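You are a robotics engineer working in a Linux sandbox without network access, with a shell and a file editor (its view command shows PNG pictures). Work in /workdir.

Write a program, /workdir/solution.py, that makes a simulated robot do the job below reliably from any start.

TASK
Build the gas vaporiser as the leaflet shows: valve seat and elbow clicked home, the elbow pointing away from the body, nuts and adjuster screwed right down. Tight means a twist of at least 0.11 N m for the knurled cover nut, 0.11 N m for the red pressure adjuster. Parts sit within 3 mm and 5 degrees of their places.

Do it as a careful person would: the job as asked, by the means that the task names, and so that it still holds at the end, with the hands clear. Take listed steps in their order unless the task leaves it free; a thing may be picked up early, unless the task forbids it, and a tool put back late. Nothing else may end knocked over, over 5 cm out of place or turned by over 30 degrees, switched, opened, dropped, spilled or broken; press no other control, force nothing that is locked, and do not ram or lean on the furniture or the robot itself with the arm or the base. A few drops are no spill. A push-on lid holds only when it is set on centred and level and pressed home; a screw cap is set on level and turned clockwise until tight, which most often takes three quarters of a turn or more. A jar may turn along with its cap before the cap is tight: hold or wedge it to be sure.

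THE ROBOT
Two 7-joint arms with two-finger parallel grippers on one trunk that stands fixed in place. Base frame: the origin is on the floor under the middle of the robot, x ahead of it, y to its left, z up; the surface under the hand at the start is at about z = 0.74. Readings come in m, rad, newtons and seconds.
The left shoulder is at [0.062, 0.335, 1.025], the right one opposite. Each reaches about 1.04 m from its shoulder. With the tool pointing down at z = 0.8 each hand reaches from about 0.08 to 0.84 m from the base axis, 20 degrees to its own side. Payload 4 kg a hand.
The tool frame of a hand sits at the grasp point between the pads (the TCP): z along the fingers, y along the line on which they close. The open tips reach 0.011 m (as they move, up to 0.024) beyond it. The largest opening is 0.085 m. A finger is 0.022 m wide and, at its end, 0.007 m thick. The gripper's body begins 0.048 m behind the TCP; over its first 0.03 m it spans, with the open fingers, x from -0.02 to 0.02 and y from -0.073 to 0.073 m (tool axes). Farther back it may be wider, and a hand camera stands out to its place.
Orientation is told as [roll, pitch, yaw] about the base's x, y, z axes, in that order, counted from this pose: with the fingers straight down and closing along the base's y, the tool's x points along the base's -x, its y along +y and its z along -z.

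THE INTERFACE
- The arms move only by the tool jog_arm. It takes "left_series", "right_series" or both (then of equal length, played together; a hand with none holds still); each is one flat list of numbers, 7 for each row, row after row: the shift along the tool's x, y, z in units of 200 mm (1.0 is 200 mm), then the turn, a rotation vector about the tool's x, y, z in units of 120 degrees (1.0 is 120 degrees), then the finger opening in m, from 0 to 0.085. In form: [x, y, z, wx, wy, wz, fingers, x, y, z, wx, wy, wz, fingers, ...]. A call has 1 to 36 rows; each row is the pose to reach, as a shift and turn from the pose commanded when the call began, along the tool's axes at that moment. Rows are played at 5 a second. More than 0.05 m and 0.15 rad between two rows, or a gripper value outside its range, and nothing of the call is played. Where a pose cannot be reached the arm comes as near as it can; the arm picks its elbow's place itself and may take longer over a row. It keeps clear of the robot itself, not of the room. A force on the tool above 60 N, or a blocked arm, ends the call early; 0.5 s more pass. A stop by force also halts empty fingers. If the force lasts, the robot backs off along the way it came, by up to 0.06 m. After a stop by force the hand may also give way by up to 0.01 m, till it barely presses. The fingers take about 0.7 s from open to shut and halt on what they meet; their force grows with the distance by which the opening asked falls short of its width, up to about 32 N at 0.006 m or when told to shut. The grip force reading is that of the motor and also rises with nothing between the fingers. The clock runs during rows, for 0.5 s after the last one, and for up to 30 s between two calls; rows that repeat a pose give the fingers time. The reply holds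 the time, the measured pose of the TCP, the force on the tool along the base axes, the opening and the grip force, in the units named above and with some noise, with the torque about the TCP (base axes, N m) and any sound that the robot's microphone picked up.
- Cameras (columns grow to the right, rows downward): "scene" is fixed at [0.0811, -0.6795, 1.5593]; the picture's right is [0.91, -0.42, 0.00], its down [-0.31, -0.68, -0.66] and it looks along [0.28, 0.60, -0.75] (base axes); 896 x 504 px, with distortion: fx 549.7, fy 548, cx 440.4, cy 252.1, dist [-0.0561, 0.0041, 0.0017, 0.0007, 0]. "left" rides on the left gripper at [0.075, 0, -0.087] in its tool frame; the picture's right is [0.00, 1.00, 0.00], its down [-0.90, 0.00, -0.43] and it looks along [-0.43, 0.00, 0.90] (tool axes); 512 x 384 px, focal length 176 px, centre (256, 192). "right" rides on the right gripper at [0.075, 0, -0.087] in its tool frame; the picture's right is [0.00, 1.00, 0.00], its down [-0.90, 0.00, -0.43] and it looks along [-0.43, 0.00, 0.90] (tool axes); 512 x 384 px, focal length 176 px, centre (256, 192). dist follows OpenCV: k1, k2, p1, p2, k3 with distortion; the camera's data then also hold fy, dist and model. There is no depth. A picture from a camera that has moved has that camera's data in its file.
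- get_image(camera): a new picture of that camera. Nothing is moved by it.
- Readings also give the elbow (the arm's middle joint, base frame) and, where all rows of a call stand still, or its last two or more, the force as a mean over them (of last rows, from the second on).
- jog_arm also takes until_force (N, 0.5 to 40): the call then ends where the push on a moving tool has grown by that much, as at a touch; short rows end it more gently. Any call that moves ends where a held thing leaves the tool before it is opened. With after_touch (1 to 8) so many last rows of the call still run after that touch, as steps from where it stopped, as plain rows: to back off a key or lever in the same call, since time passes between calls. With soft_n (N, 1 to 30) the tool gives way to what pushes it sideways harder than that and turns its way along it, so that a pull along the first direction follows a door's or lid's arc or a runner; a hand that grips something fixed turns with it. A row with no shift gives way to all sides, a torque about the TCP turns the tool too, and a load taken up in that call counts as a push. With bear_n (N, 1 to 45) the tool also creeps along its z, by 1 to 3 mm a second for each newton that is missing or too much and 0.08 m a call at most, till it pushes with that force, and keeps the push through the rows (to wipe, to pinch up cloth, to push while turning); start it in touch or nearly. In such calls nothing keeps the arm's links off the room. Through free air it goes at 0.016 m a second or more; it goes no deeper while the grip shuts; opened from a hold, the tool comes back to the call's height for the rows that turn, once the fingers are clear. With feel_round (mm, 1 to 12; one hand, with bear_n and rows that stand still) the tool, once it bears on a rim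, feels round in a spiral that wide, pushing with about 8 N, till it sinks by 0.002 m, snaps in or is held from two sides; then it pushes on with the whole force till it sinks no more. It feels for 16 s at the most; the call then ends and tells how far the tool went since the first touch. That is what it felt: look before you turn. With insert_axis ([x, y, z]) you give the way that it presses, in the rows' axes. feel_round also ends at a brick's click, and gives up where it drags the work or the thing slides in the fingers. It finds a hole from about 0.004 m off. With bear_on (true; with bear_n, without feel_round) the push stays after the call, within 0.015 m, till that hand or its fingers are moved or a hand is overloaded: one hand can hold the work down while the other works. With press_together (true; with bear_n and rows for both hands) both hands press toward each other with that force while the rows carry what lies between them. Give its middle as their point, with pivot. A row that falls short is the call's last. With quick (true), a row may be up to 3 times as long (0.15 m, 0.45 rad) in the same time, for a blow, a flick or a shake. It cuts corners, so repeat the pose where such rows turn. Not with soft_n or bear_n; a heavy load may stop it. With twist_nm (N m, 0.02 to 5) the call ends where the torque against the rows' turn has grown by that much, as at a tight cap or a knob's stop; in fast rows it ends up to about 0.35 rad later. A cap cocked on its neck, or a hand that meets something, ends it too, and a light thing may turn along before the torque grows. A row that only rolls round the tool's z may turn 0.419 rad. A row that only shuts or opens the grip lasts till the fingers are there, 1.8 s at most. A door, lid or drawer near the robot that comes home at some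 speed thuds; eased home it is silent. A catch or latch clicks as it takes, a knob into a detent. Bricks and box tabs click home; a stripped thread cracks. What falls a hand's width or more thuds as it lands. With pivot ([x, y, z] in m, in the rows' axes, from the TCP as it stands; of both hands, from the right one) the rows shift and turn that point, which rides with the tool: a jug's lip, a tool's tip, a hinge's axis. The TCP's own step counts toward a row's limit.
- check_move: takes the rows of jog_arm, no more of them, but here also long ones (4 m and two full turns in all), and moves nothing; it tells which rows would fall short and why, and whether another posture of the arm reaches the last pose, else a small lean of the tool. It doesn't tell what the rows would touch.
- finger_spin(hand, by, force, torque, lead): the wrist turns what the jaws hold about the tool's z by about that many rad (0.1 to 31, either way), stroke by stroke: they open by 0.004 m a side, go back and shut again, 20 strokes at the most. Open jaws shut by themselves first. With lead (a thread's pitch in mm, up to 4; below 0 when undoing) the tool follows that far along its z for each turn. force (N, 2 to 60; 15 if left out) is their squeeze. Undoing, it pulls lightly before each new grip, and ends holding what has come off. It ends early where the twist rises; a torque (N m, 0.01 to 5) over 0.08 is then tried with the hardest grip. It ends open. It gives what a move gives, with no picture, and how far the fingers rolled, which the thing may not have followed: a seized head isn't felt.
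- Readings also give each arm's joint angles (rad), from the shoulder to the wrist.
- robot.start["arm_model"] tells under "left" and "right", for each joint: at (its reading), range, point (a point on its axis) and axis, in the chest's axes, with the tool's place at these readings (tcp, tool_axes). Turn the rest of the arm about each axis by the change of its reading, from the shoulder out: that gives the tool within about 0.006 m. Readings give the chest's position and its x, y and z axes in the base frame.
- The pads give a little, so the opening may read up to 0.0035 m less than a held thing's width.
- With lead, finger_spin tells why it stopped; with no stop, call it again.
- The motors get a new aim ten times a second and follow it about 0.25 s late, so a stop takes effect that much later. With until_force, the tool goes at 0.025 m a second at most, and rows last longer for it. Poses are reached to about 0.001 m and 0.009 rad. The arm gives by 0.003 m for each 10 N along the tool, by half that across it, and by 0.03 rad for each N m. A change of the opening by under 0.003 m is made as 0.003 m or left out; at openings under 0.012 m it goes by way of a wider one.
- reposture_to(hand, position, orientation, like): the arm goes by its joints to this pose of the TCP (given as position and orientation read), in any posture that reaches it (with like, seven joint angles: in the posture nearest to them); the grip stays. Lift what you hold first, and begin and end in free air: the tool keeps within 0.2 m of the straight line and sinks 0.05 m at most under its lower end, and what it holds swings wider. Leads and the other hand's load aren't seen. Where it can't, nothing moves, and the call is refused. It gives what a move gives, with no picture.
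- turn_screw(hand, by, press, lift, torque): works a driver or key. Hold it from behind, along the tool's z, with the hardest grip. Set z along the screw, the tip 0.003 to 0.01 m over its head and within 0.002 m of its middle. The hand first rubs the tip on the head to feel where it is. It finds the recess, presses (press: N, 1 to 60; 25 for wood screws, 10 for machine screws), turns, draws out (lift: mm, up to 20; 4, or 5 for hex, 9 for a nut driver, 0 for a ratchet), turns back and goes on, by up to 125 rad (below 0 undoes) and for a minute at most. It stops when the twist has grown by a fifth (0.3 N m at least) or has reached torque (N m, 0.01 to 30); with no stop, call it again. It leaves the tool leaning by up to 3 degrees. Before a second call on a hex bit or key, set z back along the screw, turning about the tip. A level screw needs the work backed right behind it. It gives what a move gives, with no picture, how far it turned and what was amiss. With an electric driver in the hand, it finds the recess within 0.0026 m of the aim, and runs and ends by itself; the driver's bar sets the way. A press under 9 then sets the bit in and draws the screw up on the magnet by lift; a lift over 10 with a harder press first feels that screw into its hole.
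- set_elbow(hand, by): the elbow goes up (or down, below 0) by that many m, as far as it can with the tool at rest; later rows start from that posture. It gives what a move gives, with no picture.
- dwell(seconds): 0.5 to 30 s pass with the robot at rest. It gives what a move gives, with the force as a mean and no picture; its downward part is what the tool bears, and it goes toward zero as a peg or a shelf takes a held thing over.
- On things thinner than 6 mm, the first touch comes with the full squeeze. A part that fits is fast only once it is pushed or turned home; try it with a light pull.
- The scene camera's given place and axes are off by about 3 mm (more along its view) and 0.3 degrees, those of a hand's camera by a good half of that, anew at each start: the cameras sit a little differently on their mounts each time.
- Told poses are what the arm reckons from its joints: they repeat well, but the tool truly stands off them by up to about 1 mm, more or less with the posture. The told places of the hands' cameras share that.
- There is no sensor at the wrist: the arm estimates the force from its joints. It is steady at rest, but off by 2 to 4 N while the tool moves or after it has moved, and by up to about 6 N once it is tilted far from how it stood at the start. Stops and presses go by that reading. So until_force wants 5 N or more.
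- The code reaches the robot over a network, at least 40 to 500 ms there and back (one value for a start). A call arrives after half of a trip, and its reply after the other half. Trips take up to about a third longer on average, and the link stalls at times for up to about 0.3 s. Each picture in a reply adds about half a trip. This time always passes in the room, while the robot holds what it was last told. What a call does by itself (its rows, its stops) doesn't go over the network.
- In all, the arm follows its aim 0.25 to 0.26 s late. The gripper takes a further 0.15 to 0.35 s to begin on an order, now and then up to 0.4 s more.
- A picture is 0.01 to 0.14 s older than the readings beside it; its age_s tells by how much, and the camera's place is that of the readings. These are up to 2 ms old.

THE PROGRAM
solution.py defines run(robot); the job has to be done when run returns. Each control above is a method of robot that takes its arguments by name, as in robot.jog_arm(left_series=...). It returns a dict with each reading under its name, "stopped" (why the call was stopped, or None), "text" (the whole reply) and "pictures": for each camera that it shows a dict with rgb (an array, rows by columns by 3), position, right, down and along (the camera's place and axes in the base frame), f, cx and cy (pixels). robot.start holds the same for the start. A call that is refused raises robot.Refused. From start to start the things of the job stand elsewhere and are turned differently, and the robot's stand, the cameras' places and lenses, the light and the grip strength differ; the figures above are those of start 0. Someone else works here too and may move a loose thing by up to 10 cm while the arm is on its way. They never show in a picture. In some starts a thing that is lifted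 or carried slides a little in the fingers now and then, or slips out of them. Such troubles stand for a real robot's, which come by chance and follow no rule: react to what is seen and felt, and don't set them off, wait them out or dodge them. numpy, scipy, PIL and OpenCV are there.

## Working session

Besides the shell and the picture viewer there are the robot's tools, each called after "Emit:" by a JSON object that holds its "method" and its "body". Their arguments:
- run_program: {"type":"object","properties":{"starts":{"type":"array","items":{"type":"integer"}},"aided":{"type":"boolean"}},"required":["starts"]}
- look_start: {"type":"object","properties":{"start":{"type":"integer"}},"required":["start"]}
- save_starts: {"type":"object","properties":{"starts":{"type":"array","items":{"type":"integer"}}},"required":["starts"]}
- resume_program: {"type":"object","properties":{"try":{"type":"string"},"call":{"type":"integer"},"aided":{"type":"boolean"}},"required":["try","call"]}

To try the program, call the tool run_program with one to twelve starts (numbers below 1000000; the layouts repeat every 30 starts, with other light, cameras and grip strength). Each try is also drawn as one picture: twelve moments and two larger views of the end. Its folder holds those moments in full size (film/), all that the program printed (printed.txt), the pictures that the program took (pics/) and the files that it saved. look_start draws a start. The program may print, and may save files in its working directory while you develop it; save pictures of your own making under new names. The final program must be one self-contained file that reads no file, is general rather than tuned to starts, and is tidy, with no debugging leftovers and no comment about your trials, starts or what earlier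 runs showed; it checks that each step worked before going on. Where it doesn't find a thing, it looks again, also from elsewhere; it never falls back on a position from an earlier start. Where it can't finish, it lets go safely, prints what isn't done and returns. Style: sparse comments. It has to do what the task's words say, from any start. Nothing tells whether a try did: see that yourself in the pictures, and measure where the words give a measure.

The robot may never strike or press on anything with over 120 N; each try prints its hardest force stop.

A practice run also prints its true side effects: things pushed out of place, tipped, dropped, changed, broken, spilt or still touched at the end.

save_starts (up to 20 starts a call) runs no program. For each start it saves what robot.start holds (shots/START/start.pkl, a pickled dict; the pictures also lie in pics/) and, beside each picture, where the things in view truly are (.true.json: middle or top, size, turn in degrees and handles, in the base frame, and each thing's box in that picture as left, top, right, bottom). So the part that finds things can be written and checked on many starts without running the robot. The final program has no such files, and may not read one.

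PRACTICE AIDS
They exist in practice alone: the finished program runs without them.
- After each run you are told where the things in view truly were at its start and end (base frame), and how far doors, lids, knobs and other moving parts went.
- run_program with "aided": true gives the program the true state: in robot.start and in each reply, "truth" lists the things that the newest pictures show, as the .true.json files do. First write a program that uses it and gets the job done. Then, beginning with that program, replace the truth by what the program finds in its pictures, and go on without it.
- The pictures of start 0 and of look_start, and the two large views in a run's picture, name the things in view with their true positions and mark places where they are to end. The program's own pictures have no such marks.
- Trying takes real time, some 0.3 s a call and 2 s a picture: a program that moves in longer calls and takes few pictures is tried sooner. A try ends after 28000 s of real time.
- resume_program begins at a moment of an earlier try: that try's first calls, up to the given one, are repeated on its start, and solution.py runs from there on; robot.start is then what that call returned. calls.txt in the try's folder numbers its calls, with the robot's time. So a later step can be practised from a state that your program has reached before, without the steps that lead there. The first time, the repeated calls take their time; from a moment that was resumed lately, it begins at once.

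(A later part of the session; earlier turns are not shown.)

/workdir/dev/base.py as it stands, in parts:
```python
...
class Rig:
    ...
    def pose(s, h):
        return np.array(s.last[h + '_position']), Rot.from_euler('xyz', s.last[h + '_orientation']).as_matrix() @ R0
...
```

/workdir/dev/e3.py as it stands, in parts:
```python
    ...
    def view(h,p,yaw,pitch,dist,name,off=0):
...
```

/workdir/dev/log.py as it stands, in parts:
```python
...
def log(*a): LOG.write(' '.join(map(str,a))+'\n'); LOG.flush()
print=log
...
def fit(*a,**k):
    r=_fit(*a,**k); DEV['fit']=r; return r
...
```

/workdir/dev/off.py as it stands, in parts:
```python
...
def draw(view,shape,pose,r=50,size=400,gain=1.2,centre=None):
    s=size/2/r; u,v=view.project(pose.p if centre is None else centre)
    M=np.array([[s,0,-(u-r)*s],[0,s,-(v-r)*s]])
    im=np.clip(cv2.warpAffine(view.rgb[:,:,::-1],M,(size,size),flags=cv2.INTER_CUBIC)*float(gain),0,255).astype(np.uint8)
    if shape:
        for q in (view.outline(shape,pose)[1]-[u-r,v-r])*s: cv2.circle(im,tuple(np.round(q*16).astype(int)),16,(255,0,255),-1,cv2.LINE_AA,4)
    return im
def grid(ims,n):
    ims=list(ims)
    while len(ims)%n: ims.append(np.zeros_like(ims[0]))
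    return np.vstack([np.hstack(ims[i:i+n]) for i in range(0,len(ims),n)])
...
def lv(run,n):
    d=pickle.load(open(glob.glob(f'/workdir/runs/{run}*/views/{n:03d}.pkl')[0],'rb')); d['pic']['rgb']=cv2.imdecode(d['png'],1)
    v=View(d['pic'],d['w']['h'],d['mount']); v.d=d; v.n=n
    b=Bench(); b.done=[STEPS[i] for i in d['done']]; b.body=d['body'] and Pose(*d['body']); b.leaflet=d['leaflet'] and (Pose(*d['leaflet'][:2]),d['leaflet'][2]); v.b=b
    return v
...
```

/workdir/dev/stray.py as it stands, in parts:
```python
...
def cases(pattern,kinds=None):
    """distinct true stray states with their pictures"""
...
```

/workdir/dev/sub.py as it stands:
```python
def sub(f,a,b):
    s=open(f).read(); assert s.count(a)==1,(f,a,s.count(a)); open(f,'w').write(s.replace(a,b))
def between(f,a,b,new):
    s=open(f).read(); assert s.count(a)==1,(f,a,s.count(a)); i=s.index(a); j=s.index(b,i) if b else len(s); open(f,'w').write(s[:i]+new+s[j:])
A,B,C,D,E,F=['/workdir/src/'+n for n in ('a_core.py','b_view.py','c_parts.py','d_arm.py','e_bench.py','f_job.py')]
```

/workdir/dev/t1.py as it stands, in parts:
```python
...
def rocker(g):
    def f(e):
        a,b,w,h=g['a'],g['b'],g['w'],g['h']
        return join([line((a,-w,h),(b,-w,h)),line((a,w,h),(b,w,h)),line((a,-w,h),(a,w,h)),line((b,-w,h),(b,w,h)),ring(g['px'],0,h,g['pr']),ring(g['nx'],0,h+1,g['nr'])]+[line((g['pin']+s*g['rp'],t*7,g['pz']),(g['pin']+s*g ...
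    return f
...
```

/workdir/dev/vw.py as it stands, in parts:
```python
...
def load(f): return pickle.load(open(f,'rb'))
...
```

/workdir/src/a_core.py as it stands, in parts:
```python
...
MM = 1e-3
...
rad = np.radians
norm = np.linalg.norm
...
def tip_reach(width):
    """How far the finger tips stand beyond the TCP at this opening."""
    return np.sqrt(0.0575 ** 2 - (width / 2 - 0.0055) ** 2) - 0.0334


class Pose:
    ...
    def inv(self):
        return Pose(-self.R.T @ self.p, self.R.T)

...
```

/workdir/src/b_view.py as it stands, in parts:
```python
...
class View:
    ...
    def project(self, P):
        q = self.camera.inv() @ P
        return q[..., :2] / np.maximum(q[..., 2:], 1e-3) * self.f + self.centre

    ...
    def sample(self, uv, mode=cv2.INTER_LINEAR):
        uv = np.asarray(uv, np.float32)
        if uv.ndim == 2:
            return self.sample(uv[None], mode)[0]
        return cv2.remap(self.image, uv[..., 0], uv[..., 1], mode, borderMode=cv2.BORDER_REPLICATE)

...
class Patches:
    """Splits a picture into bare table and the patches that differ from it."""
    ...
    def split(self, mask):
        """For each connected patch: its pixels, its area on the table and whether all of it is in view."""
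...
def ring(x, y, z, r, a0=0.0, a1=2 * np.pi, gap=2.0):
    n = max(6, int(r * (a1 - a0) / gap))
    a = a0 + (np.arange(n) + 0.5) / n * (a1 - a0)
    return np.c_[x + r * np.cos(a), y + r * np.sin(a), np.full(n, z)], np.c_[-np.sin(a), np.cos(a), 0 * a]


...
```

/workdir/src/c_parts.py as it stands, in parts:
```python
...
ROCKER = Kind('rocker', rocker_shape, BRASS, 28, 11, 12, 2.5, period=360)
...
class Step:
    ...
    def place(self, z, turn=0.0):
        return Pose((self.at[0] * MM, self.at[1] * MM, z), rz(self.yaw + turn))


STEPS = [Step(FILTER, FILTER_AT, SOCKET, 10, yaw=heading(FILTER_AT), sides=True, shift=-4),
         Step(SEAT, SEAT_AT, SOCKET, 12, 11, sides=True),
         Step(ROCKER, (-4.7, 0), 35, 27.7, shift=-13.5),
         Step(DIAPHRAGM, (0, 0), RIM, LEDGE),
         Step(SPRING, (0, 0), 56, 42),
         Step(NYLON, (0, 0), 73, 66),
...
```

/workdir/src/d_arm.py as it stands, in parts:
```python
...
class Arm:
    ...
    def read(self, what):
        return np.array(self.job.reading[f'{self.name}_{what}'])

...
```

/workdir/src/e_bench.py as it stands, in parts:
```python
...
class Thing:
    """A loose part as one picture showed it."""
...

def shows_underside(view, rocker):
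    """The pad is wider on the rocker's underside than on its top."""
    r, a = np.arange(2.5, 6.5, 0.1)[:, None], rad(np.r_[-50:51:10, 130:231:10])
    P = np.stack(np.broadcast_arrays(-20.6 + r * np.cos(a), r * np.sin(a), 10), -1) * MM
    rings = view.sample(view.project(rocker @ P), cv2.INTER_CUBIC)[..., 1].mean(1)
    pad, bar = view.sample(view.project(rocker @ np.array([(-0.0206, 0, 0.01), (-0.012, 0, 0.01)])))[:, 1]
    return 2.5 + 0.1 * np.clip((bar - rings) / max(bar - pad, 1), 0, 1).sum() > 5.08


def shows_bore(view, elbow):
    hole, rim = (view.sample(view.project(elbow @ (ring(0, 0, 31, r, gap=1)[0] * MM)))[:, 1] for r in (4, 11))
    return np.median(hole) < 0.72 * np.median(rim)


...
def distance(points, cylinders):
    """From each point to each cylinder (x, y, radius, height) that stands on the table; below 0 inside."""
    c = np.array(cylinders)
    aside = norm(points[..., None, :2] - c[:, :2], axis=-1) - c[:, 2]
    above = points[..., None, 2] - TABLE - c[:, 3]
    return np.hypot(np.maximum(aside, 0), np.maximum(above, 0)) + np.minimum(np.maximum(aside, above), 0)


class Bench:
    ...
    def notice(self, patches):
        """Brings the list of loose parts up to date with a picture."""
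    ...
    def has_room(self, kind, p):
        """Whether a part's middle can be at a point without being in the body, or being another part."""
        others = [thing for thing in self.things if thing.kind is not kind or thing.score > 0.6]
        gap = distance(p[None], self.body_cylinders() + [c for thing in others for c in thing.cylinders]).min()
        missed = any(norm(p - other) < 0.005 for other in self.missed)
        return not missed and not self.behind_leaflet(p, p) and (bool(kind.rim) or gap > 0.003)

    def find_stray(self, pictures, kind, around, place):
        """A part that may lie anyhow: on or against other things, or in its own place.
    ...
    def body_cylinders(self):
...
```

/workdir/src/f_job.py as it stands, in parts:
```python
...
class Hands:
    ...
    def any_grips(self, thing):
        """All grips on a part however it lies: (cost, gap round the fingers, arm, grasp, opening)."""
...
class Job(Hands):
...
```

Emit:
{"method": "run_program", "body": {"starts": [122,123,124,125,126,127,128,129], "aided": true}}

```text
start 122: the program ran to its end; ended at 1473 s after 541 calls; force stops 0; side effects: none; picture: runs/033_start122/film.png
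truly, at the start (base frame, m): vaporiser body middle [0.488, 0.021, 0.768], turned -90.0 degrees; bronze filter thimble middle [0.515, 0.174, 0.751], turned -149.0 degrees; valve rocker middle [0.49, 0.414, 0.745], turned 108.0 degrees; orange bossed diaphragm middle [0.348, 0.19, 0.749], turned 98.0 degrees; blue main spring middle [0.497, 0.241, 0.755], turned -96.0 degrees; nylon spring seat middle [0.483, 0.341, 0.747], turned 161.0 degrees; black tower cover middle [0.65, -0.292, 0.764], turned 29.0 degrees; brass valve seat middle [0.586, 0.093, 0.748], turned -51.0 degrees; knurled cover nut middle [0.391, -0.078, 0.746], turned 85.0 degrees; knurled cover nut middle [0.333, -0.104, 0.746], turned 94.0 degrees; knurled cover nut middle [0.49, -0.152, 0.746], turned 113.0 degrees; knurled cover nut middle [0.405, -0.246, 0.746], turned 79.0 degrees; red pressure adjuster middle [0.59, -0.05, 0.751], turned 90.0 degrees; green outlet elbow middle [0.45, -0.306, 0.751], turned 155.0 degrees; vaporiser leaflet middle [0.721, 0.032, 0.873], turned -88.0 degrees
truly, at the end (base frame, m): vaporiser body middle [0.49, -0.047, 0.768], turned -89.0 degrees; bronze filter thimble middle [0.515, 0.174, 0.751], turned -149.0 degrees; valve rocker middle [0.477, 0.03, 0.766], turned -1.0 degrees; orange bossed diaphragm middle [0.348, 0.19, 0.749], turned 98.0 degrees; blue main spring middle [0.497, 0.241, 0.755], turned -96.0 degrees; nylon spring seat middle [0.483, 0.341, 0.747], turned 161.0 degrees; black tower cover middle [0.65, -0.292, 0.764], turned 29.0 degrees; brass valve seat middle [0.586, 0.093, 0.748], turned -51.0 degrees; knurled cover nut middle [0.388, -0.074, 0.746], turned 87.0 degrees; knurled cover nut middle [0.333, -0.105, 0.746], turned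 94.0 degrees; knurled cover nut middle [0.49, -0.152, 0.746], turned 113.0 degrees; knurled cover nut middle [0.513, -0.161, 0.746], turned 37.0 degrees; red pressure adjuster middle [0.59, -0.05, 0.751], turned 90.0 degrees; green outlet elbow middle [0.45, -0.306, 0.751], turned 155.0 degrees; length of timber middle [0.84, 0.52, 0.759], turned -86.0 degrees

start 123: the program ran to its end; ended at 686 s after 345 calls; force stops 0; side effects: none; picture: runs/033_start123/film.png
truly, at the start (base frame, m): vaporiser body middle [0.514, 0.04, 0.768], turned -92.0 degrees; bronze filter thimble middle [0.609, 0.237, 0.751], turned 152.0 degrees; valve rocker middle [0.659, 0.358, 0.745], turned 72.0 degrees; orange bossed diaphragm middle [0.342, 0.06, 0.749], turned -178.0 degrees; blue main spring middle [0.44, 0.311, 0.755], turned -2.0 degrees; nylon spring seat middle [0.355, 0.239, 0.747], turned -144.0 degrees; black tower cover middle [0.565, -0.167, 0.764], turned 140.0 degrees; brass valve seat middle [0.547, 0.228, 0.748], turned 89.0 degrees; knurled cover nut middle [0.447, -0.095, 0.746], turned 35.0 degrees; knurled cover nut middle [0.348, -0.141, 0.746], turned -16.0 degrees; knurled cover nut middle [0.291, -0.178, 0.746], turned 130.0 degrees; knurled cover nut middle [0.333, -0.266, 0.746], turned -84.0 degrees; red pressure adjuster middle [0.626, -0.007, 0.751], turned -5.0 degrees; green outlet elbow middle [0.468, -0.296, 0.751], turned -59.0 degrees; vaporiser leaflet middle [0.802, 0.062, 0.873], turned -84.0 degrees
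truly, at the end (base frame, m): vaporiser body middle [0.539, 0.016, 0.768], turned -93.0 degrees; bronze filter thimble middle [0.609, 0.237, 0.751], turned 152.0 degrees; valve rocker middle [0.528, 0.026, 0.77], turned -93.0 degrees; orange bossed diaphragm middle [0.342, 0.06, 0.749], turned -178.0 degrees; blue main spring middle [0.44, 0.311, 0.755], turned -2.0 degrees; nylon spring seat middle [0.355, 0.239, 0.747], turned -144.0 degrees; black tower cover middle [0.565, -0.167, 0.764], turned 140.0 degrees; brass valve seat middle [0.559, 0.255, 0.748], turned -136.0 degrees; knurled cover nut middle [0.447, -0.095, 0.746], turned 35.0 degrees; knurled cover nut middle [0.348, -0.141, 0.746], turned -16.0 degrees; knurled cover nut middle [0.291, -0.178, 0.746], turned 130.0 degrees; knurled cover nut middle [0.333, -0.266, 0.746], turned -84.0 degrees; red pressure adjuster middle [0.626, -0.007, 0.751], turned -5.0 degrees; green outlet elbow middle [0.468, -0.296, 0.751], turned -59.0 degrees; length of timber middle [0.84, 0.52, 0.759], turned -86.0 degrees

start 124: the program ran to its end; ended at 1264 s after 541 calls; force stops 0; side effects: none; picture: runs/033_start124/film.png
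truly, at the start (base frame, m): vaporiser body middle [0.519, 0.017, 0.768], turned -80.0 degrees; bronze filter thimble middle [0.333, 0.321, 0.751], turned 50.0 degrees; valve rocker middle [0.326, 0.218, 0.745], turned -39.0 degrees; orange bossed diaphragm middle [0.616, 0.333, 0.749], turned -86.0 degrees; blue main spring middle [0.336, -0.066, 0.755], turned 20.0 degrees; nylon spring seat middle [0.417, 0.251, 0.747], turned -12.0 degrees; black tower cover middle [0.52, -0.238, 0.764], turned -91.0 degrees; brass valve seat middle [0.536, 0.168, 0.748], turned -143.0 degrees; knurled cover nut middle [0.399, -0.065, 0.746], turned 55.0 degrees; knurled cover nut middle [0.332, -0.218, 0.746], turned 88.0 degrees; knurled cover nut middle [0.371, -0.142, 0.746], turned 106.0 degrees; knurled cover nut middle [0.419, -0.253, 0.746], turned -82.0 degrees; red pressure adjuster middle [0.64, -0.128, 0.751], turned 144.0 degrees; green outlet elbow middle [0.62, -0.307, 0.751], turned -66.0 degrees; vaporiser leaflet middle [0.801, -0.041, 0.873], turned -89.0 degrees
truly, at the end (base frame, m): vaporiser body middle [0.525, -0.017, 0.768], turned -80.0 degrees; bronze filter thimble middle [0.333, 0.321, 0.751], turned 50.0 degrees; valve rocker middle [0.419, -0.094, 0.75], turned 135.0 degrees; orange bossed diaphragm middle [0.616, 0.333, 0.749], turned -86.0 degrees; blue main spring middle [0.337, -0.066, 0.755], turned 20.0 degrees; nylon spring seat middle [0.417, 0.251, 0.747], turned -12.0 degrees; black tower cover middle [0.52, -0.239, 0.764], turned -91.0 degrees; brass valve seat middle [0.533, 0.167, 0.748], turned -135.0 degrees; knurled cover nut middle [0.399, -0.065, 0.746], turned 55.0 degrees; knurled cover nut middle [0.332, -0.218,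 0.746], turned 88.0 degrees; knurled cover nut middle [0.371, -0.142, 0.746], turned 106.0 degrees; knurled cover nut middle [0.419, -0.253, 0.746], turned -82.0 degrees; red pressure adjuster middle [0.64, -0.128, 0.751], turned 144.0 degrees; green outlet elbow middle [0.62, -0.307, 0.751], turned -66.0 degrees; length of timber middle [0.84, 0.47, 0.759], turned -86.0 degrees

start 125: the program ran to its end; ended at 491 s after 259 calls; force stops 0; side effects: none; picture: runs/033_start125/film.png
truly, at the start (base frame, m): vaporiser body middle [0.422, -0.019, 0.768], turned -84.0 degrees; bronze filter thimble middle [0.302, 0.428, 0.751], turned 145.0 degrees; valve rocker middle [0.491, 0.15, 0.745], turned -30.0 degrees; orange bossed diaphragm middle [0.333, 0.18, 0.749], turned -141.0 degrees; blue main spring middle [0.501, 0.243, 0.755], turned 158.0 degrees; nylon spring seat middle [0.542, 0.3, 0.747], turned 160.0 degrees; black tower cover middle [0.536, -0.209, 0.764], turned -78.0 degrees; brass valve seat middle [0.561, 0.155, 0.748], turned 90.0 degrees; knurled cover nut middle [0.289, -0.098, 0.746], turned -157.0 degrees; knurled cover nut middle [0.267, -0.184, 0.746], turned -115.0 degrees; knurled cover nut middle [0.335, -0.184, 0.746], turned -13.0 degrees; knurled cover nut middle [0.308, -0.249, 0.746], turned -67.0 degrees; red pressure adjuster middle [0.534, 0.031, 0.751], turned -118.0 degrees; green outlet elbow middle [0.418, -0.257, 0.751], turned 90.0 degrees; vaporiser leaflet middle [0.74, -0.047, 0.873], turned -96.0 degrees
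truly, at the end (base frame, m): vaporiser body middle [0.422, -0.019, 0.768], turned -84.0 degrees; bronze filter thimble middle [0.302, 0.428, 0.751], turned 145.0 degrees; valve rocker middle [0.409, -0.01, 0.77], turned -84.0 degrees; orange bossed diaphragm middle [0.333, 0.18, 0.749], turned -141.0 degrees; blue main spring middle [0.501, 0.243, 0.755], turned 158.0 degrees; nylon spring seat middle [0.542, 0.3, 0.747], turned 160.0 degrees; black tower cover middle [0.536, -0.209, 0.764], turned -78.0 degrees; brass valve seat middle [0.561, 0.155, 0.748], turned 90.0 degrees; knurled cover nut middle [0.289, -0.098, 0.746], turned -157.0 degrees; knurled cover nut middle [0.267, -0.184, 0.746], turned -115.0 degrees; red pressure adjuster middle [0.534, 0.031, 0.751], turned -118.0 degrees; green outlet elbow middle [0.418, -0.257, 0.751], turned 90.0 degrees; length of timber middle [0.79, 0.47, 0.759], turned -86.0 degrees

start 126: the program ran to its end; ended at 565 s after 218 calls; force stops 0; side effects: none; picture: runs/033_start126/film.png
truly, at the start (base frame, m): vaporiser body middle [0.557, 0.157, 0.768], turned -84.0 degrees; bronze filter thimble middle [0.47, 0.549, 0.751], turned -140.0 degrees; valve rocker middle [0.495, 0.312, 0.745], turned -152.0 degrees; orange bossed diaphragm middle [0.355, 0.079, 0.749], turned 45.0 degrees; blue main spring middle [0.526, 0.385, 0.755], turned -80.0 degrees; nylon spring seat middle [0.354, 0.337, 0.747], turned 77.0 degrees; black tower cover middle [0.676, -0.169, 0.764], turned -82.0 degrees; brass valve seat middle [0.562, 0.305, 0.748], turned 54.0 degrees; knurled cover nut middle [0.572, -0.021, 0.746], turned -138.0 degrees; knurled cover nut middle [0.568, -0.094,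 0.746], turned 16.0 degrees; knurled cover nut middle [0.477, -0.132, 0.746], turned -156.0 degrees; knurled cover nut middle [0.54, -0.212, 0.746], turned -48.0 degrees; red pressure adjuster middle [0.502, 0.048, 0.751], turned 97.0 degrees; green outlet elbow middle [0.599, -0.304, 0.751], turned 144.0 degrees; vaporiser leaflet middle [0.791, 0.153, 0.873], turned -97.0 degrees
truly, at the end (base frame, m): vaporiser body middle [0.557, 0.157, 0.768], turned -84.0 degrees; bronze filter thimble middle [0.47, 0.549, 0.751], turned -140.0 degrees; valve rocker middle [0.567, 0.174, 0.759], turned 114.0 degrees; orange bossed diaphragm middle [0.355, 0.079, 0.749], turned 45.0 degrees; blue main spring middle [0.526, 0.385, 0.755], turned -80.0 degrees; nylon spring seat middle [0.354, 0.337, 0.747], turned 77.0 degrees; black tower cover middle [0.676, -0.169, 0.764], turned -82.0 degrees; brass valve seat middle [0.562, 0.305, 0.748], turned 54.0 degrees; knurled cover nut middle [0.572, -0.021, 0.746], turned -138.0 degrees; knurled cover nut middle [0.568, -0.094, 0.746], turned 16.0 degrees; knurled cover nut middle [0.477, -0.132, 0.746], turned -156.0 degrees; knurled cover nut middle [0.54, -0.212, 0.746], turned -48.0 degrees; red pressure adjuster middle [0.502, 0.048, 0.751], turned 97.0 degrees; green outlet elbow middle [0.599, -0.304, 0.751], turned 144.0 degrees

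start 127: the program ran to its end; ended at 532 s after 273 calls; force stops 0; side effects: none; picture: runs/033_start127/film.png
truly, at the start (base frame, m): vaporiser body middle [0.473, 0.101, 0.768], turned -91.0 degrees; bronze filter thimble middle [0.47, 0.371, 0.751], turned -45.0 degrees; valve rocker middle [0.408, 0.53, 0.745], turned -141.0 degrees; orange bossed diaphragm middle [0.27, 0.083, 0.749], turned -96.0 degrees; blue main spring middle [0.562, 0.269, 0.755], turned -31.0 degrees; nylon spring seat middle [0.359, 0.265, 0.747], turned -28.0 degrees; black tower cover middle [0.521, -0.107, 0.764], turned 25.0 degrees; brass valve seat middle [0.503, 0.28, 0.748], turned 49.0 degrees; knurled cover nut middle [0.367, 0.002, 0.746], turned -37.0 degrees; knurled cover nut middle [0.334, -0.121, 0.746], turned 71.0 degrees; knurled cover nut middle [0.403, -0.199, 0.746], turned -32.0 degrees; knurled cover nut middle [0.485, -0.228, 0.746], turned -138.0 degrees; red pressure adjuster middle [0.561, 0.0, 0.751], turned 80.0 degrees; green outlet elbow middle [0.468, -0.327, 0.751], turned 4.0 degrees; vaporiser leaflet middle [0.737, -0.003, 0.873], turned -90.0 degrees
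truly, at the end (base frame, m): vaporiser body middle [0.473, 0.101, 0.768], turned -91.0 degrees; bronze filter thimble middle [0.43, 0.426, 0.751], turned -44.0 degrees; valve rocker middle [0.461, 0.111, 0.77], turned -91.0 degrees; orange bossed diaphragm middle [0.27, 0.083, 0.749], turned -96.0 degrees; blue main spring middle [0.562, 0.269, 0.755], turned -31.0 degrees; nylon spring seat middle [0.359, 0.264, 0.747], turned -28.0 degrees; black tower cover middle [0.521, -0.107, 0.764], turned 25.0 degrees; brass valve seat middle [0.503, 0.28, 0.748], turned 49.0 degrees; knurled cover nut middle [0.367, 0.002, 0.746], turned -37.0 degrees; knurled cover nut middle [0.334, -0.121, 0.746], turned 71.0 degrees; knurled cover nut middle [0.403, -0.199, 0.746], turned -32.0 degrees; knurled cover nut middle [0.485, -0.228, 0.746], turned -138.0 degrees; red pressure adjuster middle [0.561, 0.0, 0.751], turned 80.0 degrees; green outlet elbow middle [0.468, -0.327, 0.751], turned 4.0 degrees; length of timber middle [0.79, 0.57, 0.759], turned -86.0 degrees

start 128: the program ran to its end; ended at 383 s after 120 calls; force stops 0; side effects: none; picture: runs/033_start128/film.png
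truly, at the start (base frame, m): vaporiser body middle [0.567, -0.004, 0.768], turned -90.0 degrees; bronze filter thimble middle [0.554, 0.163, 0.751], turned 73.0 degrees; valve rocker middle [0.415, 0.33, 0.745], turned 68.0 degrees; orange bossed diaphragm middle [0.414, 0.166, 0.749], turned -111.0 degrees; blue main spring middle [0.654, 0.307, 0.755], turned 150.0 degrees; nylon spring seat middle [0.598, 0.202, 0.747], turned -67.0 degrees; black tower cover middle [0.602, -0.208, 0.764], turned -95.0 degrees; brass valve seat middle [0.663, 0.171, 0.748], turned -86.0 degrees; knurled cover nut middle [0.448, -0.097, 0.746], turned -99.0 degrees; knurled cover nut middle [0.372, -0.073, 0.746], turned 97.0 degrees; knurled cover nut middle [0.376, -0.221, 0.746], turned 74.0 degrees; knurled cover nut middle [0.495, -0.265, 0.746], turned -26.0 degrees; red pressure adjuster middle [0.647, 0.018, 0.751], turned 118.0 degrees; green outlet elbow middle [0.606, -0.372, 0.751], turned 0.0 degrees; vaporiser leaflet middle [0.815, 0.013, 0.873], turned -92.0 degrees
truly, at the end (base frame, m): vaporiser body middle [0.567, -0.004, 0.768], turned -90.0 degrees; bronze filter thimble middle [0.554, 0.163, 0.751], turned 73.0 degrees; valve rocker middle [0.578, -0.007, 0.761], turned 63.0 degrees; orange bossed diaphragm middle [0.414, 0.166, 0.749], turned -111.0 degrees; blue main spring middle [0.654, 0.307, 0.755], turned 150.0 degrees; nylon spring seat middle [0.598, 0.202, 0.747], turned -67.0 degrees; black tower cover middle [0.602, -0.208, 0.764], turned -95.0 degrees; brass valve seat middle [0.663, 0.171, 0.748], turned -86.0 degrees; knurled cover nut middle [0.448, -0.097, 0.746], turned -99.0 degrees; knurled cover nut middle [0.372, -0.073,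 0.746], turned 97.0 degrees; knurled cover nut middle [0.376, -0.221, 0.746], turned 74.0 degrees; knurled cover nut middle [0.495, -0.265, 0.746], turned -26.0 degrees; red pressure adjuster middle [0.647, 0.018, 0.751], turned 118.0 degrees; green outlet elbow middle [0.606, -0.372, 0.751], turned 0.0 degrees

start 129: the program ran to its end; ended at 228 s after 97 calls; force stops 0; side effects: none; picture: runs/033_start129/film.png
truly, at the start (base frame, m): vaporiser body middle [0.467, 0.096, 0.768], turned -90.0 degrees; bronze filter thimble middle [0.5, 0.22, 0.751], turned 59.0 degrees; valve rocker middle [0.4, 0.31, 0.745], turned 109.0 degrees; orange bossed diaphragm middle [0.308, 0.153, 0.749], turned 95.0 degrees; blue main spring middle [0.498, 0.409, 0.755], turned 94.0 degrees; nylon spring seat middle [0.311, 0.42, 0.747], turned -65.0 degrees; black tower cover middle [0.52, -0.133, 0.764], turned 176.0 degrees; brass valve seat middle [0.596, 0.192, 0.748], turned -88.0 degrees; knurled cover nut middle [0.423, -0.065, 0.746], turned -141.0 degrees; knurled cover nut middle [0.375, -0.037, 0.746], turned 100.0 degrees; knurled cover nut middle [0.332, -0.155, 0.746], turned -66.0 degrees; knurled cover nut middle [0.379, -0.238, 0.746], turned 150.0 degrees; red pressure adjuster middle [0.583, 0.085, 0.751], turned -29.0 degrees; green outlet elbow middle [0.478, -0.291, 0.756], turned -40.0 degrees; vaporiser leaflet middle [0.72, 0.129, 0.873], turned -89.0 degrees; length of timber middle [0.79, 0.57, 0.759], turned -86.0 degrees
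truly, at the end (base frame, m): vaporiser body middle [0.467, 0.061, 0.768], turned -90.0 degrees; bronze filter thimble middle [0.502, 0.224, 0.751], turned 59.0 degrees; valve rocker middle [0.492, 0.213, 0.745], turned 156.0 degrees; orange bossed diaphragm middle [0.308, 0.153, 0.749], turned 95.0 degrees; blue main spring middle [0.498, 0.409, 0.755], turned 94.0 degrees; nylon spring seat middle [0.311, 0.42, 0.747], turned -65.0 degrees; black tower cover middle [0.52, -0.133, 0.764], turned 176.0 degrees; brass valve seat middle [0.596, 0.192, 0.748], turned -88.0 degrees; knurled cover nut middle [0.423, -0.065, 0.746], turned -141.0 degrees; knurled cover nut middle [0.375, -0.037, 0.746], turned 100.0 degrees; knurled cover nut middle [0.332, -0.155, 0.746], turned -66.0 degrees; knurled cover nut middle [0.379, -0.238, 0.746], turned 150.0 degrees; red pressure adjuster middle [0.583, 0.085, 0.751], turned -29.0 degrees; green outlet elbow middle [0.478, -0.291, 0.756], turned -40.0 degrees; length of timber middle [0.79, 0.57, 0.759], turned -86.0 degrees
```

```bash
cd /workdir; for r in 122 124 126 128 129; do echo "## $r"; grep -v "^    \(hand\|body\|foot\)\|^==\|fell_in\|: forced\|^cal\|^survey\|set_down" runs/033_start$r/log.txt | sed 's/NOTE //; s/rocker //g; s/the commanded.*//' | cut -c1-130 | tail -22; done; grep -c "forced drop" runs/033*/log.txt; grep -h "true tilt" runs/033*/log.txt | sort | uniq -c; tail -3 runs/033_start129/printed.txt
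```

```text
## 122
  stray v103 None truth(-71.0 -1.6 26.0) tilt1
  stray v106 s0.59 at(63.4 -9.2 33.9) tilt3 truth(-71.7 -1.1 26.0) tilt1
  stray v109 s0.59 at(93.4 -141.7 9.0) tilt36 truth(-71.9 -0.2 26.0) tilt1
  retrieve
Trying again: the fingers missed the rocker
  stray v113 s0.56 at(222.2 -77.9 18.7) tilt79 truth(-72.3 -0.7 26.0) tilt1
  stray v116 None truth(-73.3 -3.0 26.0) tilt1
  retrieve
  inspect right None v123 for upright [ 0.491 -0.159] s0.31 v122 err(15.2 -222.4) tilt1
  stray v124 None truth(-72.9 4.7 26.0) tilt1
  stray v149 None truth(-72.9 4.0 26.0) tilt1
  stray v152 s0.64 at(156.7 19.9 12.0) tilt96 truth(-72.2 -0.6 26.0) tilt1
  stray v155 None truth(-72.9 5.5 26.0) tilt1
  retrieve
  stray v181 None truth(-72.5 -0.5 26.0) tilt1
  stray v184 s0.96 at(-72.2 -1.2 26.0) tilt2 truth(-71.9 -0.5 26.0) tilt1
  stray v187 None truth(-71.7 -1.4 26.0) tilt1
  retrieve
  pull_body
Trying again: the lay too close to the body
Not done: (the lay too close to the body)
END 1473.2 done 0 real 1817
## 124
  inspect right upright [ 0.426 -0.101] s0.45 v58 err(-0.5 1.3) tilt178
  turn_up
Trying again: a finger came down on something
  inspect right upright [ 0.427 -0.102] s0.45 v59 err(0.5 0.0) tilt178
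  turn_up
Trying again: a finger came down on something
  inspect right upright [ 0.426 -0.102] s0.45 v60 err(0.3 -0.0) tilt178
  retrieve
  inspect left None v62 for upright [ 0.408 -0.083] s0.27 v61 err(-6.4 6.5) tilt162
  stray v63 s0.68 at(126.8 -157.9 4.5) tilt58 truth(91.7 -110.4 12.0) tilt162
  stray v66 s0.73 at(83.7 -115.8 17.1) tilt21 truth(92.8 -109.8 12.0) tilt162
  retrieve
  inspect left None v81 for upright [0.24  0.187] s0.35 v80 err(-179.0 280.6) tilt166
  stray v82 None truth(96.3 -105.0 10.0) tilt166
  stray v107 None truth(96.3 -105.0 10.0) tilt166
  stray v110 s0.57 at(61.2 -1.4 43.8) tilt34 truth(96.1 -106.3 10.0) tilt166
  stray v113 s0.56 at(-69.7 0.0 28.3) tilt108 truth(96.1 -106.3 10.0) tilt166
  retrieve
  pull_body
Trying again: the lay too close to the body
Not done: (the lay too close to the body)
END 1264.0 done 0 real 1194
## 126
held, true tilt 0
forced drop at (0.5 34.2 119.6)
  stray v39 s0.78 at(-10.9 23.0 19.9) tilt8 truth(-10.5 22.4 19.0) tilt171
  retrieve
Trying again: a finger came down on something
  stray v43 s0.76 at(-12.3 22.8 19.5) tilt11 truth(-10.2 22.3 19.0) tilt171
  retrieve
Trying again: a finger came down on something
  stray v47 s0.75 at(-10.6 23.3 20.1) tilt7 truth(-10.5 22.1 19.0) tilt171
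  retrieve
Trying again: a finger came down on something
  stray v51 s0.74 at(-12.5 22.7 19.6) tilt11 truth(-10.5 22.2 19.0) tilt171
  retrieve
Trying again: a finger came down on something
  stray v55 s0.76 at(-12.4 22.7 19.5) tilt11 truth(-10.5 22.0 19.0) tilt171
  retrieve
Trying again: a finger came down on something
  stray v59 s0.75 at(-10.4 23.6 20.5) tilt7 truth(-10.6 22.2 19.0) tilt171
  retrieve
Trying again: a finger came down on something
Not done: (a finger came down on something)
END 565.1 done 0 real 946
## 128
held, true tilt 0
forced drop at (28.6 12.9 119.2)
  stray v18 s0.76 at(8.4 23.2 22.5) tilt3 truth(5.9 22.6 21.0) tilt180
  retrieve
Trying again: a finger came down on something
  stray v22 s0.77 at(7.8 23.0 22.3) tilt3 truth(7.7 22.9 21.0) tilt180
  retrieve
Trying again: a finger came down on something
  stray v26 s0.78 at(7.7 22.7 22.4) tilt4 truth(7.7 22.7 21.0) tilt180
  retrieve
Trying again: a finger came down on something
  stray v30 s0.79 at(8.0 23.2 22.7) tilt2 truth(7.8 22.7 21.0) tilt180
  retrieve
Trying again: a finger came down on something
  stray v34 s0.79 at(8.1 23.1 22.7) tilt1 truth(8.0 22.7 21.0) tilt180
  retrieve
Trying again: a finger came down on something
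  stray v38 s0.79 at(8.0 23.1 22.9) tilt1 truth(7.8 22.7 21.0) tilt180
  retrieve
Trying again: a finger came down on something
Not done: (a finger came down on something)
END 382.5 done 0 real 770
## 129
  inspect left upright [0.489 0.212] s0.48 v22 err(-2.6 -0.5) tilt168
  turn_up
  relocate
Trying again: a finger came down on something
  inspect left upright [0.489 0.212] s0.49 v23 err(-2.6 -0.4) tilt168
  turn_up
  relocate
Trying again: a finger came down on something
  inspect left upright [0.49  0.212] s0.49 v24 err(-2.4 -0.4) tilt168
  retrieve
  pull_body
Trying again: the lay too close to the body
  inspect left upright [0.49  0.212] s0.49 v26 err(-2.4 -0.4) tilt168
  turn_up
  relocate
Trying again: a finger came down on something
  inspect left upright [0.49  0.212] s0.49 v27 err(-2.4 -0.2) tilt168
  turn_up
  relocate
Trying again: a finger came down on something
Not done: (a finger came down on something)
END 228.2 done 0 real 272
runs/033_start122/log.txt:4
runs/033_start123/log.txt:7
runs/033_start124/log.txt:4
runs/033_start125/log.txt:7
runs/033_start126/log.txt:5
runs/033_start127/log.txt:6
runs/033_start128/log.txt:1
runs/033_start129/log.txt:1
     37 NOTE held, true tilt 0
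      1 NOTE held, true tilt 1
      1 NOTE held, true tilt 165
```

```bash
cd /workdir && grep -B7 -A8 "true tilt 165" runs/033*/log.txt | grep -v "  \(body\|foot\)" | cut -d/ -f2- | sed 's/033_start//; s/.log.txt//' | cut -c1-150; echo; for r in 122 123 124 125 126 127; do echo "## $r"; grep "inspect\|turn_up\|stray\|retrieve\|pull_b\|relocate\|Trying\|forced drop" runs/033_start$r/log.txt | grep -v ": forced" | sed 's/.*inspect \w* rocker.*tilt\(.*\)/i\1/; s/.*inspect.*None.*/iN/; s/.*stray.* None.*/sN/; s/.*stray.*tilt\([0-9]*\) truth.*tilt\(.*\)/s\1:\2/; s/.*forced drop.*/|/; s/NOTE//; s/Trying again: /!/' | tr -d '\n' | sed 's/  */ /g; s/i/ i/g' | sed 's/retr ieve/R/g; s/f ingers/f/g; s/f inger/f/g' | cut -c1-600; echo; done
```

```text
127-== 207.5 rocker
127-  inspect left rocker upright [0.493 0.209] s0.48 v28 err(-2.5 0.4) tilt178
127-  turn_up
127-  relocate
127-  set_down
127-  inspect left rocker upright [0.376 0.301] s0.49 v30 err(0.1 4.1) tilt165
127-    hand v31 (13.4 0.0 26.5) d(0.1 0.1 0.4)
127:NOTE held, true tilt 165
127-      252.2 jog_arm   heard: thud | 
127-NOTE forced drop at (-176.9 -57.1 119.7)
127-  NOTE fell_in False
127-Trying again: forced
127-== 256.2 rocker
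127-  inspect left rocker upright [0.405 0.244] s0.44 v33 err(-0.7 0.2) tilt178
127-  turn_up
127-  relocate

## 122
 i0| i0| i0 relocate!the f m issed the rocker iNs3:0s4:0 R i0|s79:96 R i0|s54:15s46:15 R!the f m issed the rockers83:15 R!the f m issed the rockers49:15s13:15 R pull_body!the rocker lay too close to the bodys52:1 R!the f m issed the rockersN iNsN iNsNsNs3:1s36:1 R!the f m issed the rockers79:1sN R iNsNsNs96:1sN RsNs2:1sN R pull_body!the rocker lay too close to the body

## 123
 i0|s3:0s1:0 R i0| i0| i0|sN i25 relocate R pull_body!the rocker lay too close to the body i0|s5:178sN R i178 turn_up relocate!the rocker sl ipped out of the f i178 turn_up relocate iNs5:178 R i178 turn_up!the rocker sl ipped out of the f i0| i0| i178 turn_up relocate i178 turn_up i0

## 124
 i0| i178 turn_up relocate i178!the f m issed the rocker iNs4:178 R i0!a f came down on someth ing i0 R i0| i0|s33:145 R!a f came down on someth ings33:145 R i178 turn_up!a f came down on someth ing i178 turn_up!a f came down on someth ing i178 R i178 turn_up i0| i178 turn_up relocate i178 turn_up!the r ight arm does not reach  its pose!the r ight arm does not get clear!the r ight arm does not reach  its pose i178 turn_up relocate i178 turn_up!a f came down on someth ing i178 turn_up!a f came down on someth ing i178 R iNs58:162s21:162 R iNsNsNs34:166s108:166 R pull_body!the rocker lay too clos

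## 125
 i0| i0| i0| i178 turn_up relocate i178 turn_up i0| i0| i0|s1:0s11:0 R i0| i0 relocate i0

## 126
 i0!the rocker sl ipped out of the f i0| i0| i0|s7:0s5:0 R i0| i0|s8:171 R!a f came down on someth ings11:171 R!a f came down on someth ings7:171 R!a f came down on someth ings11:171 R!a f came down on someth ings11:171 R!a f came down on someth ings7:171 R!a f came down on someth ing

## 127
 i0!the rocker sl ipped out of the fs2:0s5:0 R i0| i178 turn_up relocate i165| i178 turn_up relocate i178 turn_up i0| i0|s7:0s3:0 R i0| i0| i0
```

```bash
cd /workdir && grep -n "def body_cylinders" -A11 src/e_bench.py; sed -n 1,30p src/c_parts.py | grep -n "=" | cut -c1-160; cat > /tmp/a.py <<'E'
exec(open('/workdir/dev/stray.py').read())
def pad_radius(view,rocker):
    r, a = np.arange(2.5, 6.5, 0.1)[:, None], rad(np.r_[-50:51:10, 130:231:10])
    P = np.stack(np.broadcast_arrays(-20.6 + r * np.cos(a), r * np.sin(a), 10), -1) * MM
    rings = view.sample(view.project(rocker @ P), cv2.INTER_CUBIC)[..., 1].mean(1)
    pad, bar = view.sample(view.project(rocker @ np.array([(-0.0206, 0, 0.01), (-0.012, 0, 0.01)])))[:, 1]
    return 2.5 + 0.1 * np.clip((bar - rings) / max(bar - pad, 1), 0, 1).sum()
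def pip(view,rocker):
    P=np.vstack([ring(21,0,10.5,r,gap=0.6)[0] for r in (1,2,3,3.6)])*MM
    g=view.sample(view.project(rocker@P)); return np.log(g[:,0]+5).std()+np.log((g[:,0]+5)/(g[:,1]+5)).std()
R=[];ims=[]
for d in sorted(glob.glob('/workdir/runs/033*/log.txt')):
    run=d.split('/')[-2]
    for m in re.finditer(r'inspect \w+ rocker upright \[\s*(\S+)\s+(\S+)\s*\] s(\S+) v(\d+) .*tilt(\d+)',open(d).read()):
        v=lv(run,int(m.group(4)))
        b=v.b; b.done=[]; b.notice(Patches(v)); T=[t for t in b.things if t.kind is ROCKER]
        if not T: print('none',run,m.group(4)); continue
        t=max(T,key=lambda t:t.score); R.append((pad_radius(v,t.pose),pip(v,t.pose),int(m.group(5)),t.score))
        if 10<int(m.group(5))<170: print(run,np.round(R[-1],3)); ims.append(draw(v,ROCKER.shape,t.pose,r=45,size=300))
R=np.array(R); np.set_printoptions(suppress=True)
for U in (R[R[:,2]<10],R[R[:,2]>170]): print(len(U)); print(np.percentile(U,[0,10,50,90,100],axis=0).round(3).T)
for run,n in (('033_start126',39),('033_start128',18),('033_start122',184),('033_start122',103)):
    v=lv(run,n); c=np.array([t for t in v.d['truth'] if 'rocker' in t['name']][0]['centre']); ims.append(draw(v,None,Pose(c),r=70,size=300))
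cv2.imwrite('/workdir/v/a.png',grid(ims,6))
E
python /tmp/a.py 2>&1| cut -c1-200
```

```text
328:    def body_cylinders(self):
329-        local = body_bulk(self.stage)
330-        for step in self.done:
331-            if not step.kind.rim:
332-                along = np.arange(-22, 23, 11) if step.kind is ROCKER else (0,)
333-                local += [(step.at[0] + x, step.at[1], step.kind.width / MM / 2, (step.home + step.kind.height) / MM)
334-                          for x in along]
335-        local = np.array(local) * MM
336-        return list(np.c_[(self.body @ (local[:, :3] * (1, 1, 0)))[:, :2], local[:, 2:]])
337-
338-    def free(self, p, radius, ignore=None):
339-        """Whether the table was seen bare all round a spot, and nothing has come there since."""
5:STUDS = [(46, 46), (-46, -46), (-46, 46), (46, -46)]
6:FILTER_AT, SEAT_AT, SPIGOT_AT = (14, 28), (-26, 0), (82, 0)
7:RIM, LEDGE, SOCKET, FLOOR, STUD_TOP, LUG, SPIGOT_TOP = 44, 39, 17, 8, 57, 24, 38
8:COVER_FOOT, EAR = 41.5, 8.3
9:LEAFLET_WIDTH, LEAFLET_HEIGHT, LEAFLET_LEAN = 0.42, 0.27, 0.5
14:    kept = []
16:        t = np.clip((z - P[:, 2:]) / (eye[2] / MM - P[:, 2:]), 0, 1)
17:        ok = (norm((P + t * (eye / MM - P))[:, :2], axis=1) < r) == inside
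22:def body_shape(stage, nuts=()):
25:        x = SPIGOT_AT[0]
26:        outlet = [ring(x, 0, SPIGOT_TOP, 5), ring(x, 0, SPIGOT_TOP, 7.2), ring(x, 0, LUG, 14, -1.6, 1.6)]
27:        outlet += [line((62, y, LUG - 1), (78, y, LUG - 1)) for y in (-13, 13)]
28:        pieces = seen_past(eye, outlet, RIM + 6 * (stage == 'covered'), 59, False)
29:        if stage == 'covered':
033_start123 [ 3.807  0.132 25.     0.461]
033_start127 [4.936e+00 5.600e-02 1.650e+02 4.940e-01]
033_start129 [5.463e+00 2.500e-02 1.680e+02 4.840e-01]
033_start129 [5.457e+00 3.000e-02 1.680e+02 4.870e-01]
033_start129 [5.465e+00 2.600e-02 1.680e+02 4.880e-01]
033_start129 [5.434e+00 2.700e-02 1.680e+02 4.890e-01]
033_start129 [5.445e+00 2.500e-02 1.680e+02 4.900e-01]
43
[[4.118 4.219 4.486 4.618 4.689]
 [0.058 0.07  0.096 0.14  0.222]
 [0.    0.    0.    0.    0.   ]
 [0.548 0.558 0.58  0.604 0.618]]
22
[[  2.729   5.373   5.433   5.816   5.922]
 [  0.013   0.015   0.024   0.028   0.043]
 [178.    178.    178.    178.    178.   ]
 [  0.435   0.443   0.453   0.472   0.512]]
```

View /workdir/v/a.png

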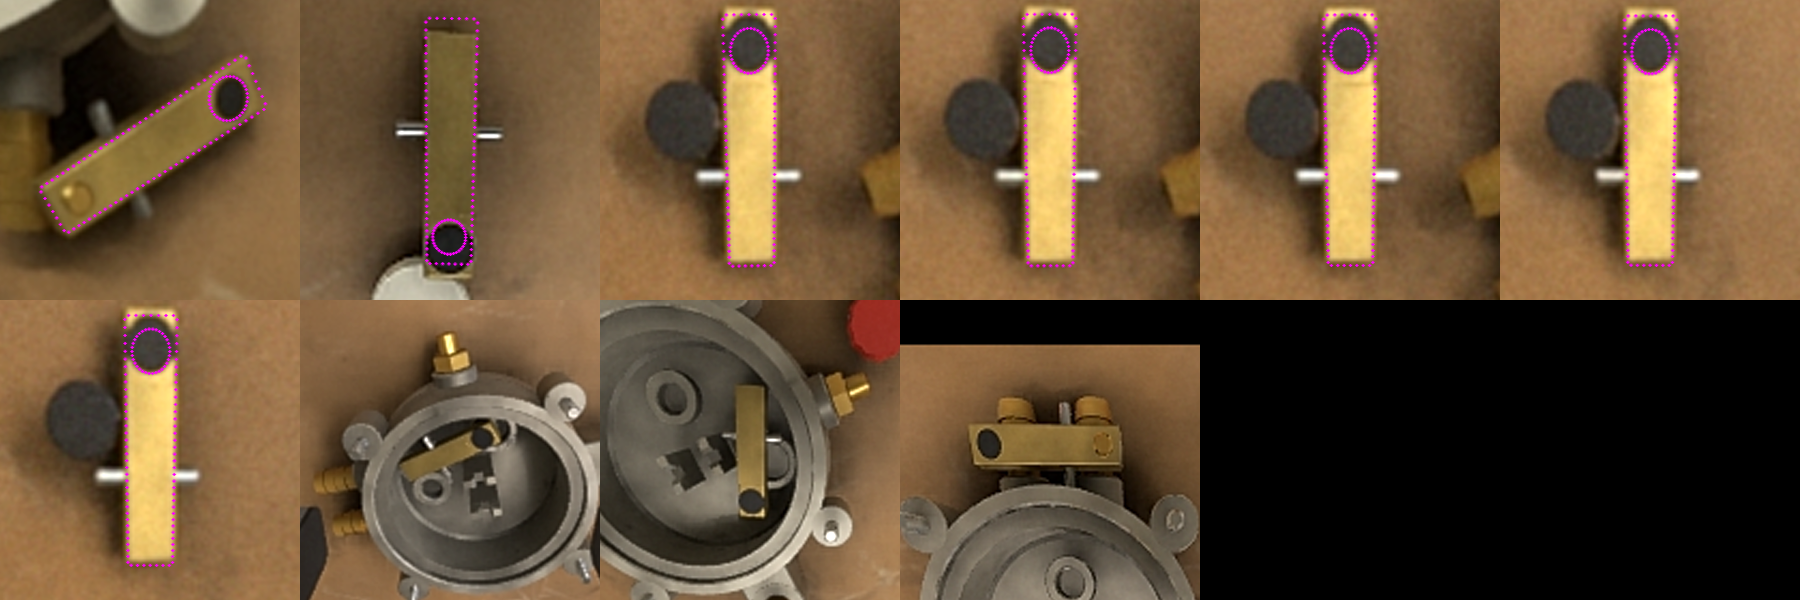

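```bash
cd /workdir && grep -n "def body_bulk" -A14 src/c_parts.py | cut -c1-150; ls shots | head -3; cat > /tmp/a.py <<'E'
exec(open('/workdir/dev/stray.py').read())
class Rb: start=pickle.load(open(sorted(glob.glob('/workdir/shots/*/start.pkl'))[0],'rb'))
for run,s,V,b,kind,t in cases('033_start12[268]',['rocker']):
    if t['centre'][2]<0.755 or norm(np.array(t['centre'])-b.body.p)>0.08: continue
    Ps=[Patches(v) for v in V]
    for v in V: v.b=b
    if run.endswith('122'): b.has_room=lambda k,p: distance(p[None],b.body_cylinders()).min()>-0.001
    r=b.find_stray(Ps,kind,s['around'],b.body@STEPS[2].place(STEPS[2].rest))
    print(run,s['views'][0],t['tilt'],'room',round(1e3*distance(np.array(t['centre'])[None],b.body_cylinders()).min(),1),r and (round(float(r.score),2),((r.middle-t['centre'])*1e3).round(1),round(np.degrees(np.arccos(r.pose.R[2,2])))))
    if not r: continue
    j=Job(Rb); j.bench=b
    for H in ((-0.016,0.022),(-0.016,-0.005,0.022)):
        Thing.handles=property(lambda s:[(s.pose@(x,0,0.005),s.pose.R[:,0],0.022) for x in H])
        c,gap,arm,g,o=min(j.any_grips(r),key=lambda o:o[0]); L=r.pose.inv()@g
        print('   ',len(H),round(c,2),'gap',round(gap*1e3,1),(L@(0,0,tip_reach(0.012))*1e3).round(1),np.round(g.R[:,2],2),round(o*1e3))
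E
python /tmp/a.py 2>&1| cut -c1-200
```

```text
41:def body_bulk(stage):
42-    """The body as upright cylinders (x, y, radius, height)."""
43-    bulk = [(x, y, 6, RIM) for x, y, _ in ring(0, 0, 0, 52, gap=8)[0]]
44-    bulk += [(*s, r, h) for s in STUDS for r, h in ((9.5, RIM), (3, STUD_TOP))]
45-    bulk += [(x, y, 7.5, 32) for x in (-62, -72, -82) for y in (-14, 14)]
46-    bulk += [(*SPIGOT_AT, 7.5, SPIGOT_TOP), (*SPIGOT_AT, 14, LUG), (66, 0, 14, LUG), (0, 64, 9, 32), (0, 76, 5, 30)]
47-    if stage == 'empty':
48-        posts = [(x, y, 3.5, 36) for x in (-5, 0, 5) for y in (-9.5, 9.5)]
49-        return bulk + posts + [(0, 0, 50, FLOOR), (*FILTER_AT, 12, SOCKET), (*SEAT_AT, 11, SOCKET)]
50-    if stage == 'open':
51-        return bulk + [(0, 0, 52, 42), (0, 0, 8.5, 56)]
52-    ribs = [(*(r * flat(a)[:2]), 4, h) for a in rad([0, 90, 180, 270]) for r, h in ((27, 68), (35, 62), (43, 56))]
53-    return bulk + ribs + [(0, 0, 58, 50), (0, 0, 22.5, 91)] + [(*s, 9.5, 50) for s in STUDS]
54-
55-
0
1
10
033_start122 33 96 room 15.6 (0.63, array([ 2. , -3.6,  3.8]), 79)
    2 1.99 gap -0.3 [19.  -2.5  4. ] [-0.07  0.27 -0.96] 20
    3 1.99 gap -0.3 [19.  -2.5  4. ] [-0.07  0.27 -0.96] 20
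033_start122 41 15 room 6.4 (0.61, array([   9.6, -127.5,   21. ]), 54)
    2 -1.94 gap 11.7 [19.2 -1.7  2.7] [ 0.  0. -1.] 20
    3 -1.94 gap 11.7 [19.2 -1.7  2.7] [ 0.  0. -1.] 20
033_start122 60 1 room 6.0 (0.98, array([ 0. ,  1.1, -1.1]), 5)
    2 6.02 gap -5.5 [28.  -0.8  1.2] [-0.   -0.14 -0.99] 20
    3 6.02 gap -5.5 [28.  -0.8  1.2] [-0.   -0.14 -0.99] 20
033_start126 39 171 room 10.8 (0.78, array([0.6, 0.5, 0.9]), 8)
    2 9.69 gap -8.2 [-15.5  -0.9   1.1] [ 0.12  0.07 -0.99] 22
    3 9.69 gap -8.2 [-15.5  -0.9   1.1] [ 0.12  0.07 -0.99] 22
033_start128 18 180 room 4.0 (0.76, array([ 0.7, -2.5,  1.5]), 3)
    2 6.78 gap -6.5 [-17.   -0.3   1.1] [ 0.   -0.28 -0.96] 20
    3 6.78 gap -6.5 [-17.   -0.3   1.1] [ 0.   -0.28 -0.96] 20
```

```bash
cd /workdir && cat > /tmp/e.py <<'E'
exec(open('/workdir/dev/sub.py').read())
between(E,'def shows_underside(view, rocker):','def shows_bore(','''def shows_underside(view, rocker):
    """The rocker's underside has a wider pad than its top, and no pip at the other end."""
    r, a = np.arange(2.5, 6.5, 0.1)[:, None], rad(np.r_[-50:51:10, 130:231:10])
    P = np.stack(np.broadcast_arrays(-20.6 + r * np.cos(a), r * np.sin(a), 10), -1) * MM
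    rings = view.sample(view.project(rocker @ P), cv2.INTER_CUBIC)[..., 1].mean(1)
    pad, bar = view.sample(view.project(rocker @ np.array([(-0.0206, 0, 0.01), (-0.012, 0, 0.01)])))[:, 1]
    pad_radius = 2.5 + 0.1 * np.clip((bar - rings) / max(bar - pad, 1), 0, 1).sum()
    pip = np.vstack([ring(21, 0, 10.5, r, gap=0.6)[0] for r in (1, 2, 3, 3.6)]) * MM
    red, green, _ = np.log(view.sample(view.project(rocker @ pip)) + 5).T
    return pad_radius > 4.9 or red.std() + (red - green).std() < 0.045


''')
sub(E,'''(bool(kind.rim) or gap > 0.003)''','''(bool(kind.rim) or gap > 0.003 * (kind is not ROCKER))''')
E
python /tmp/e.py; cat > /tmp/a.py <<'E'
exec(open('/workdir/dev/stray.py').read())
from collections import Counter
c=Counter()
for d in sorted(glob.glob('/workdir/runs/0[23]*/log.txt')):
    run=d.split('/')[-2]; S=open(d).read()
    for blk in S.split('== '):
        if blk.split('\n')[0].endswith('rocker'):
            for m in re.finditer(r'sits True v(\d+) .*tilt (\d+)',blk):
                try: v=lv(run,int(m.group(1)))
                except Exception: continue
                place=v.b.body@STEPS[2].place(STEPS[2].rest)
                pose,_=fit([v],ROCKER.shape,place,[1e-3,1e-3,0,0,0,0.03])
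                c[(int(m.group(2))>90,bool(shows_underside(v,pose)))]+=1
print(c)
E
python /tmp/a.py 2>&1| cut -c1-200
```

```text
Counter({(False, False): 70, (True, True): 3, (False, True): 2})
```

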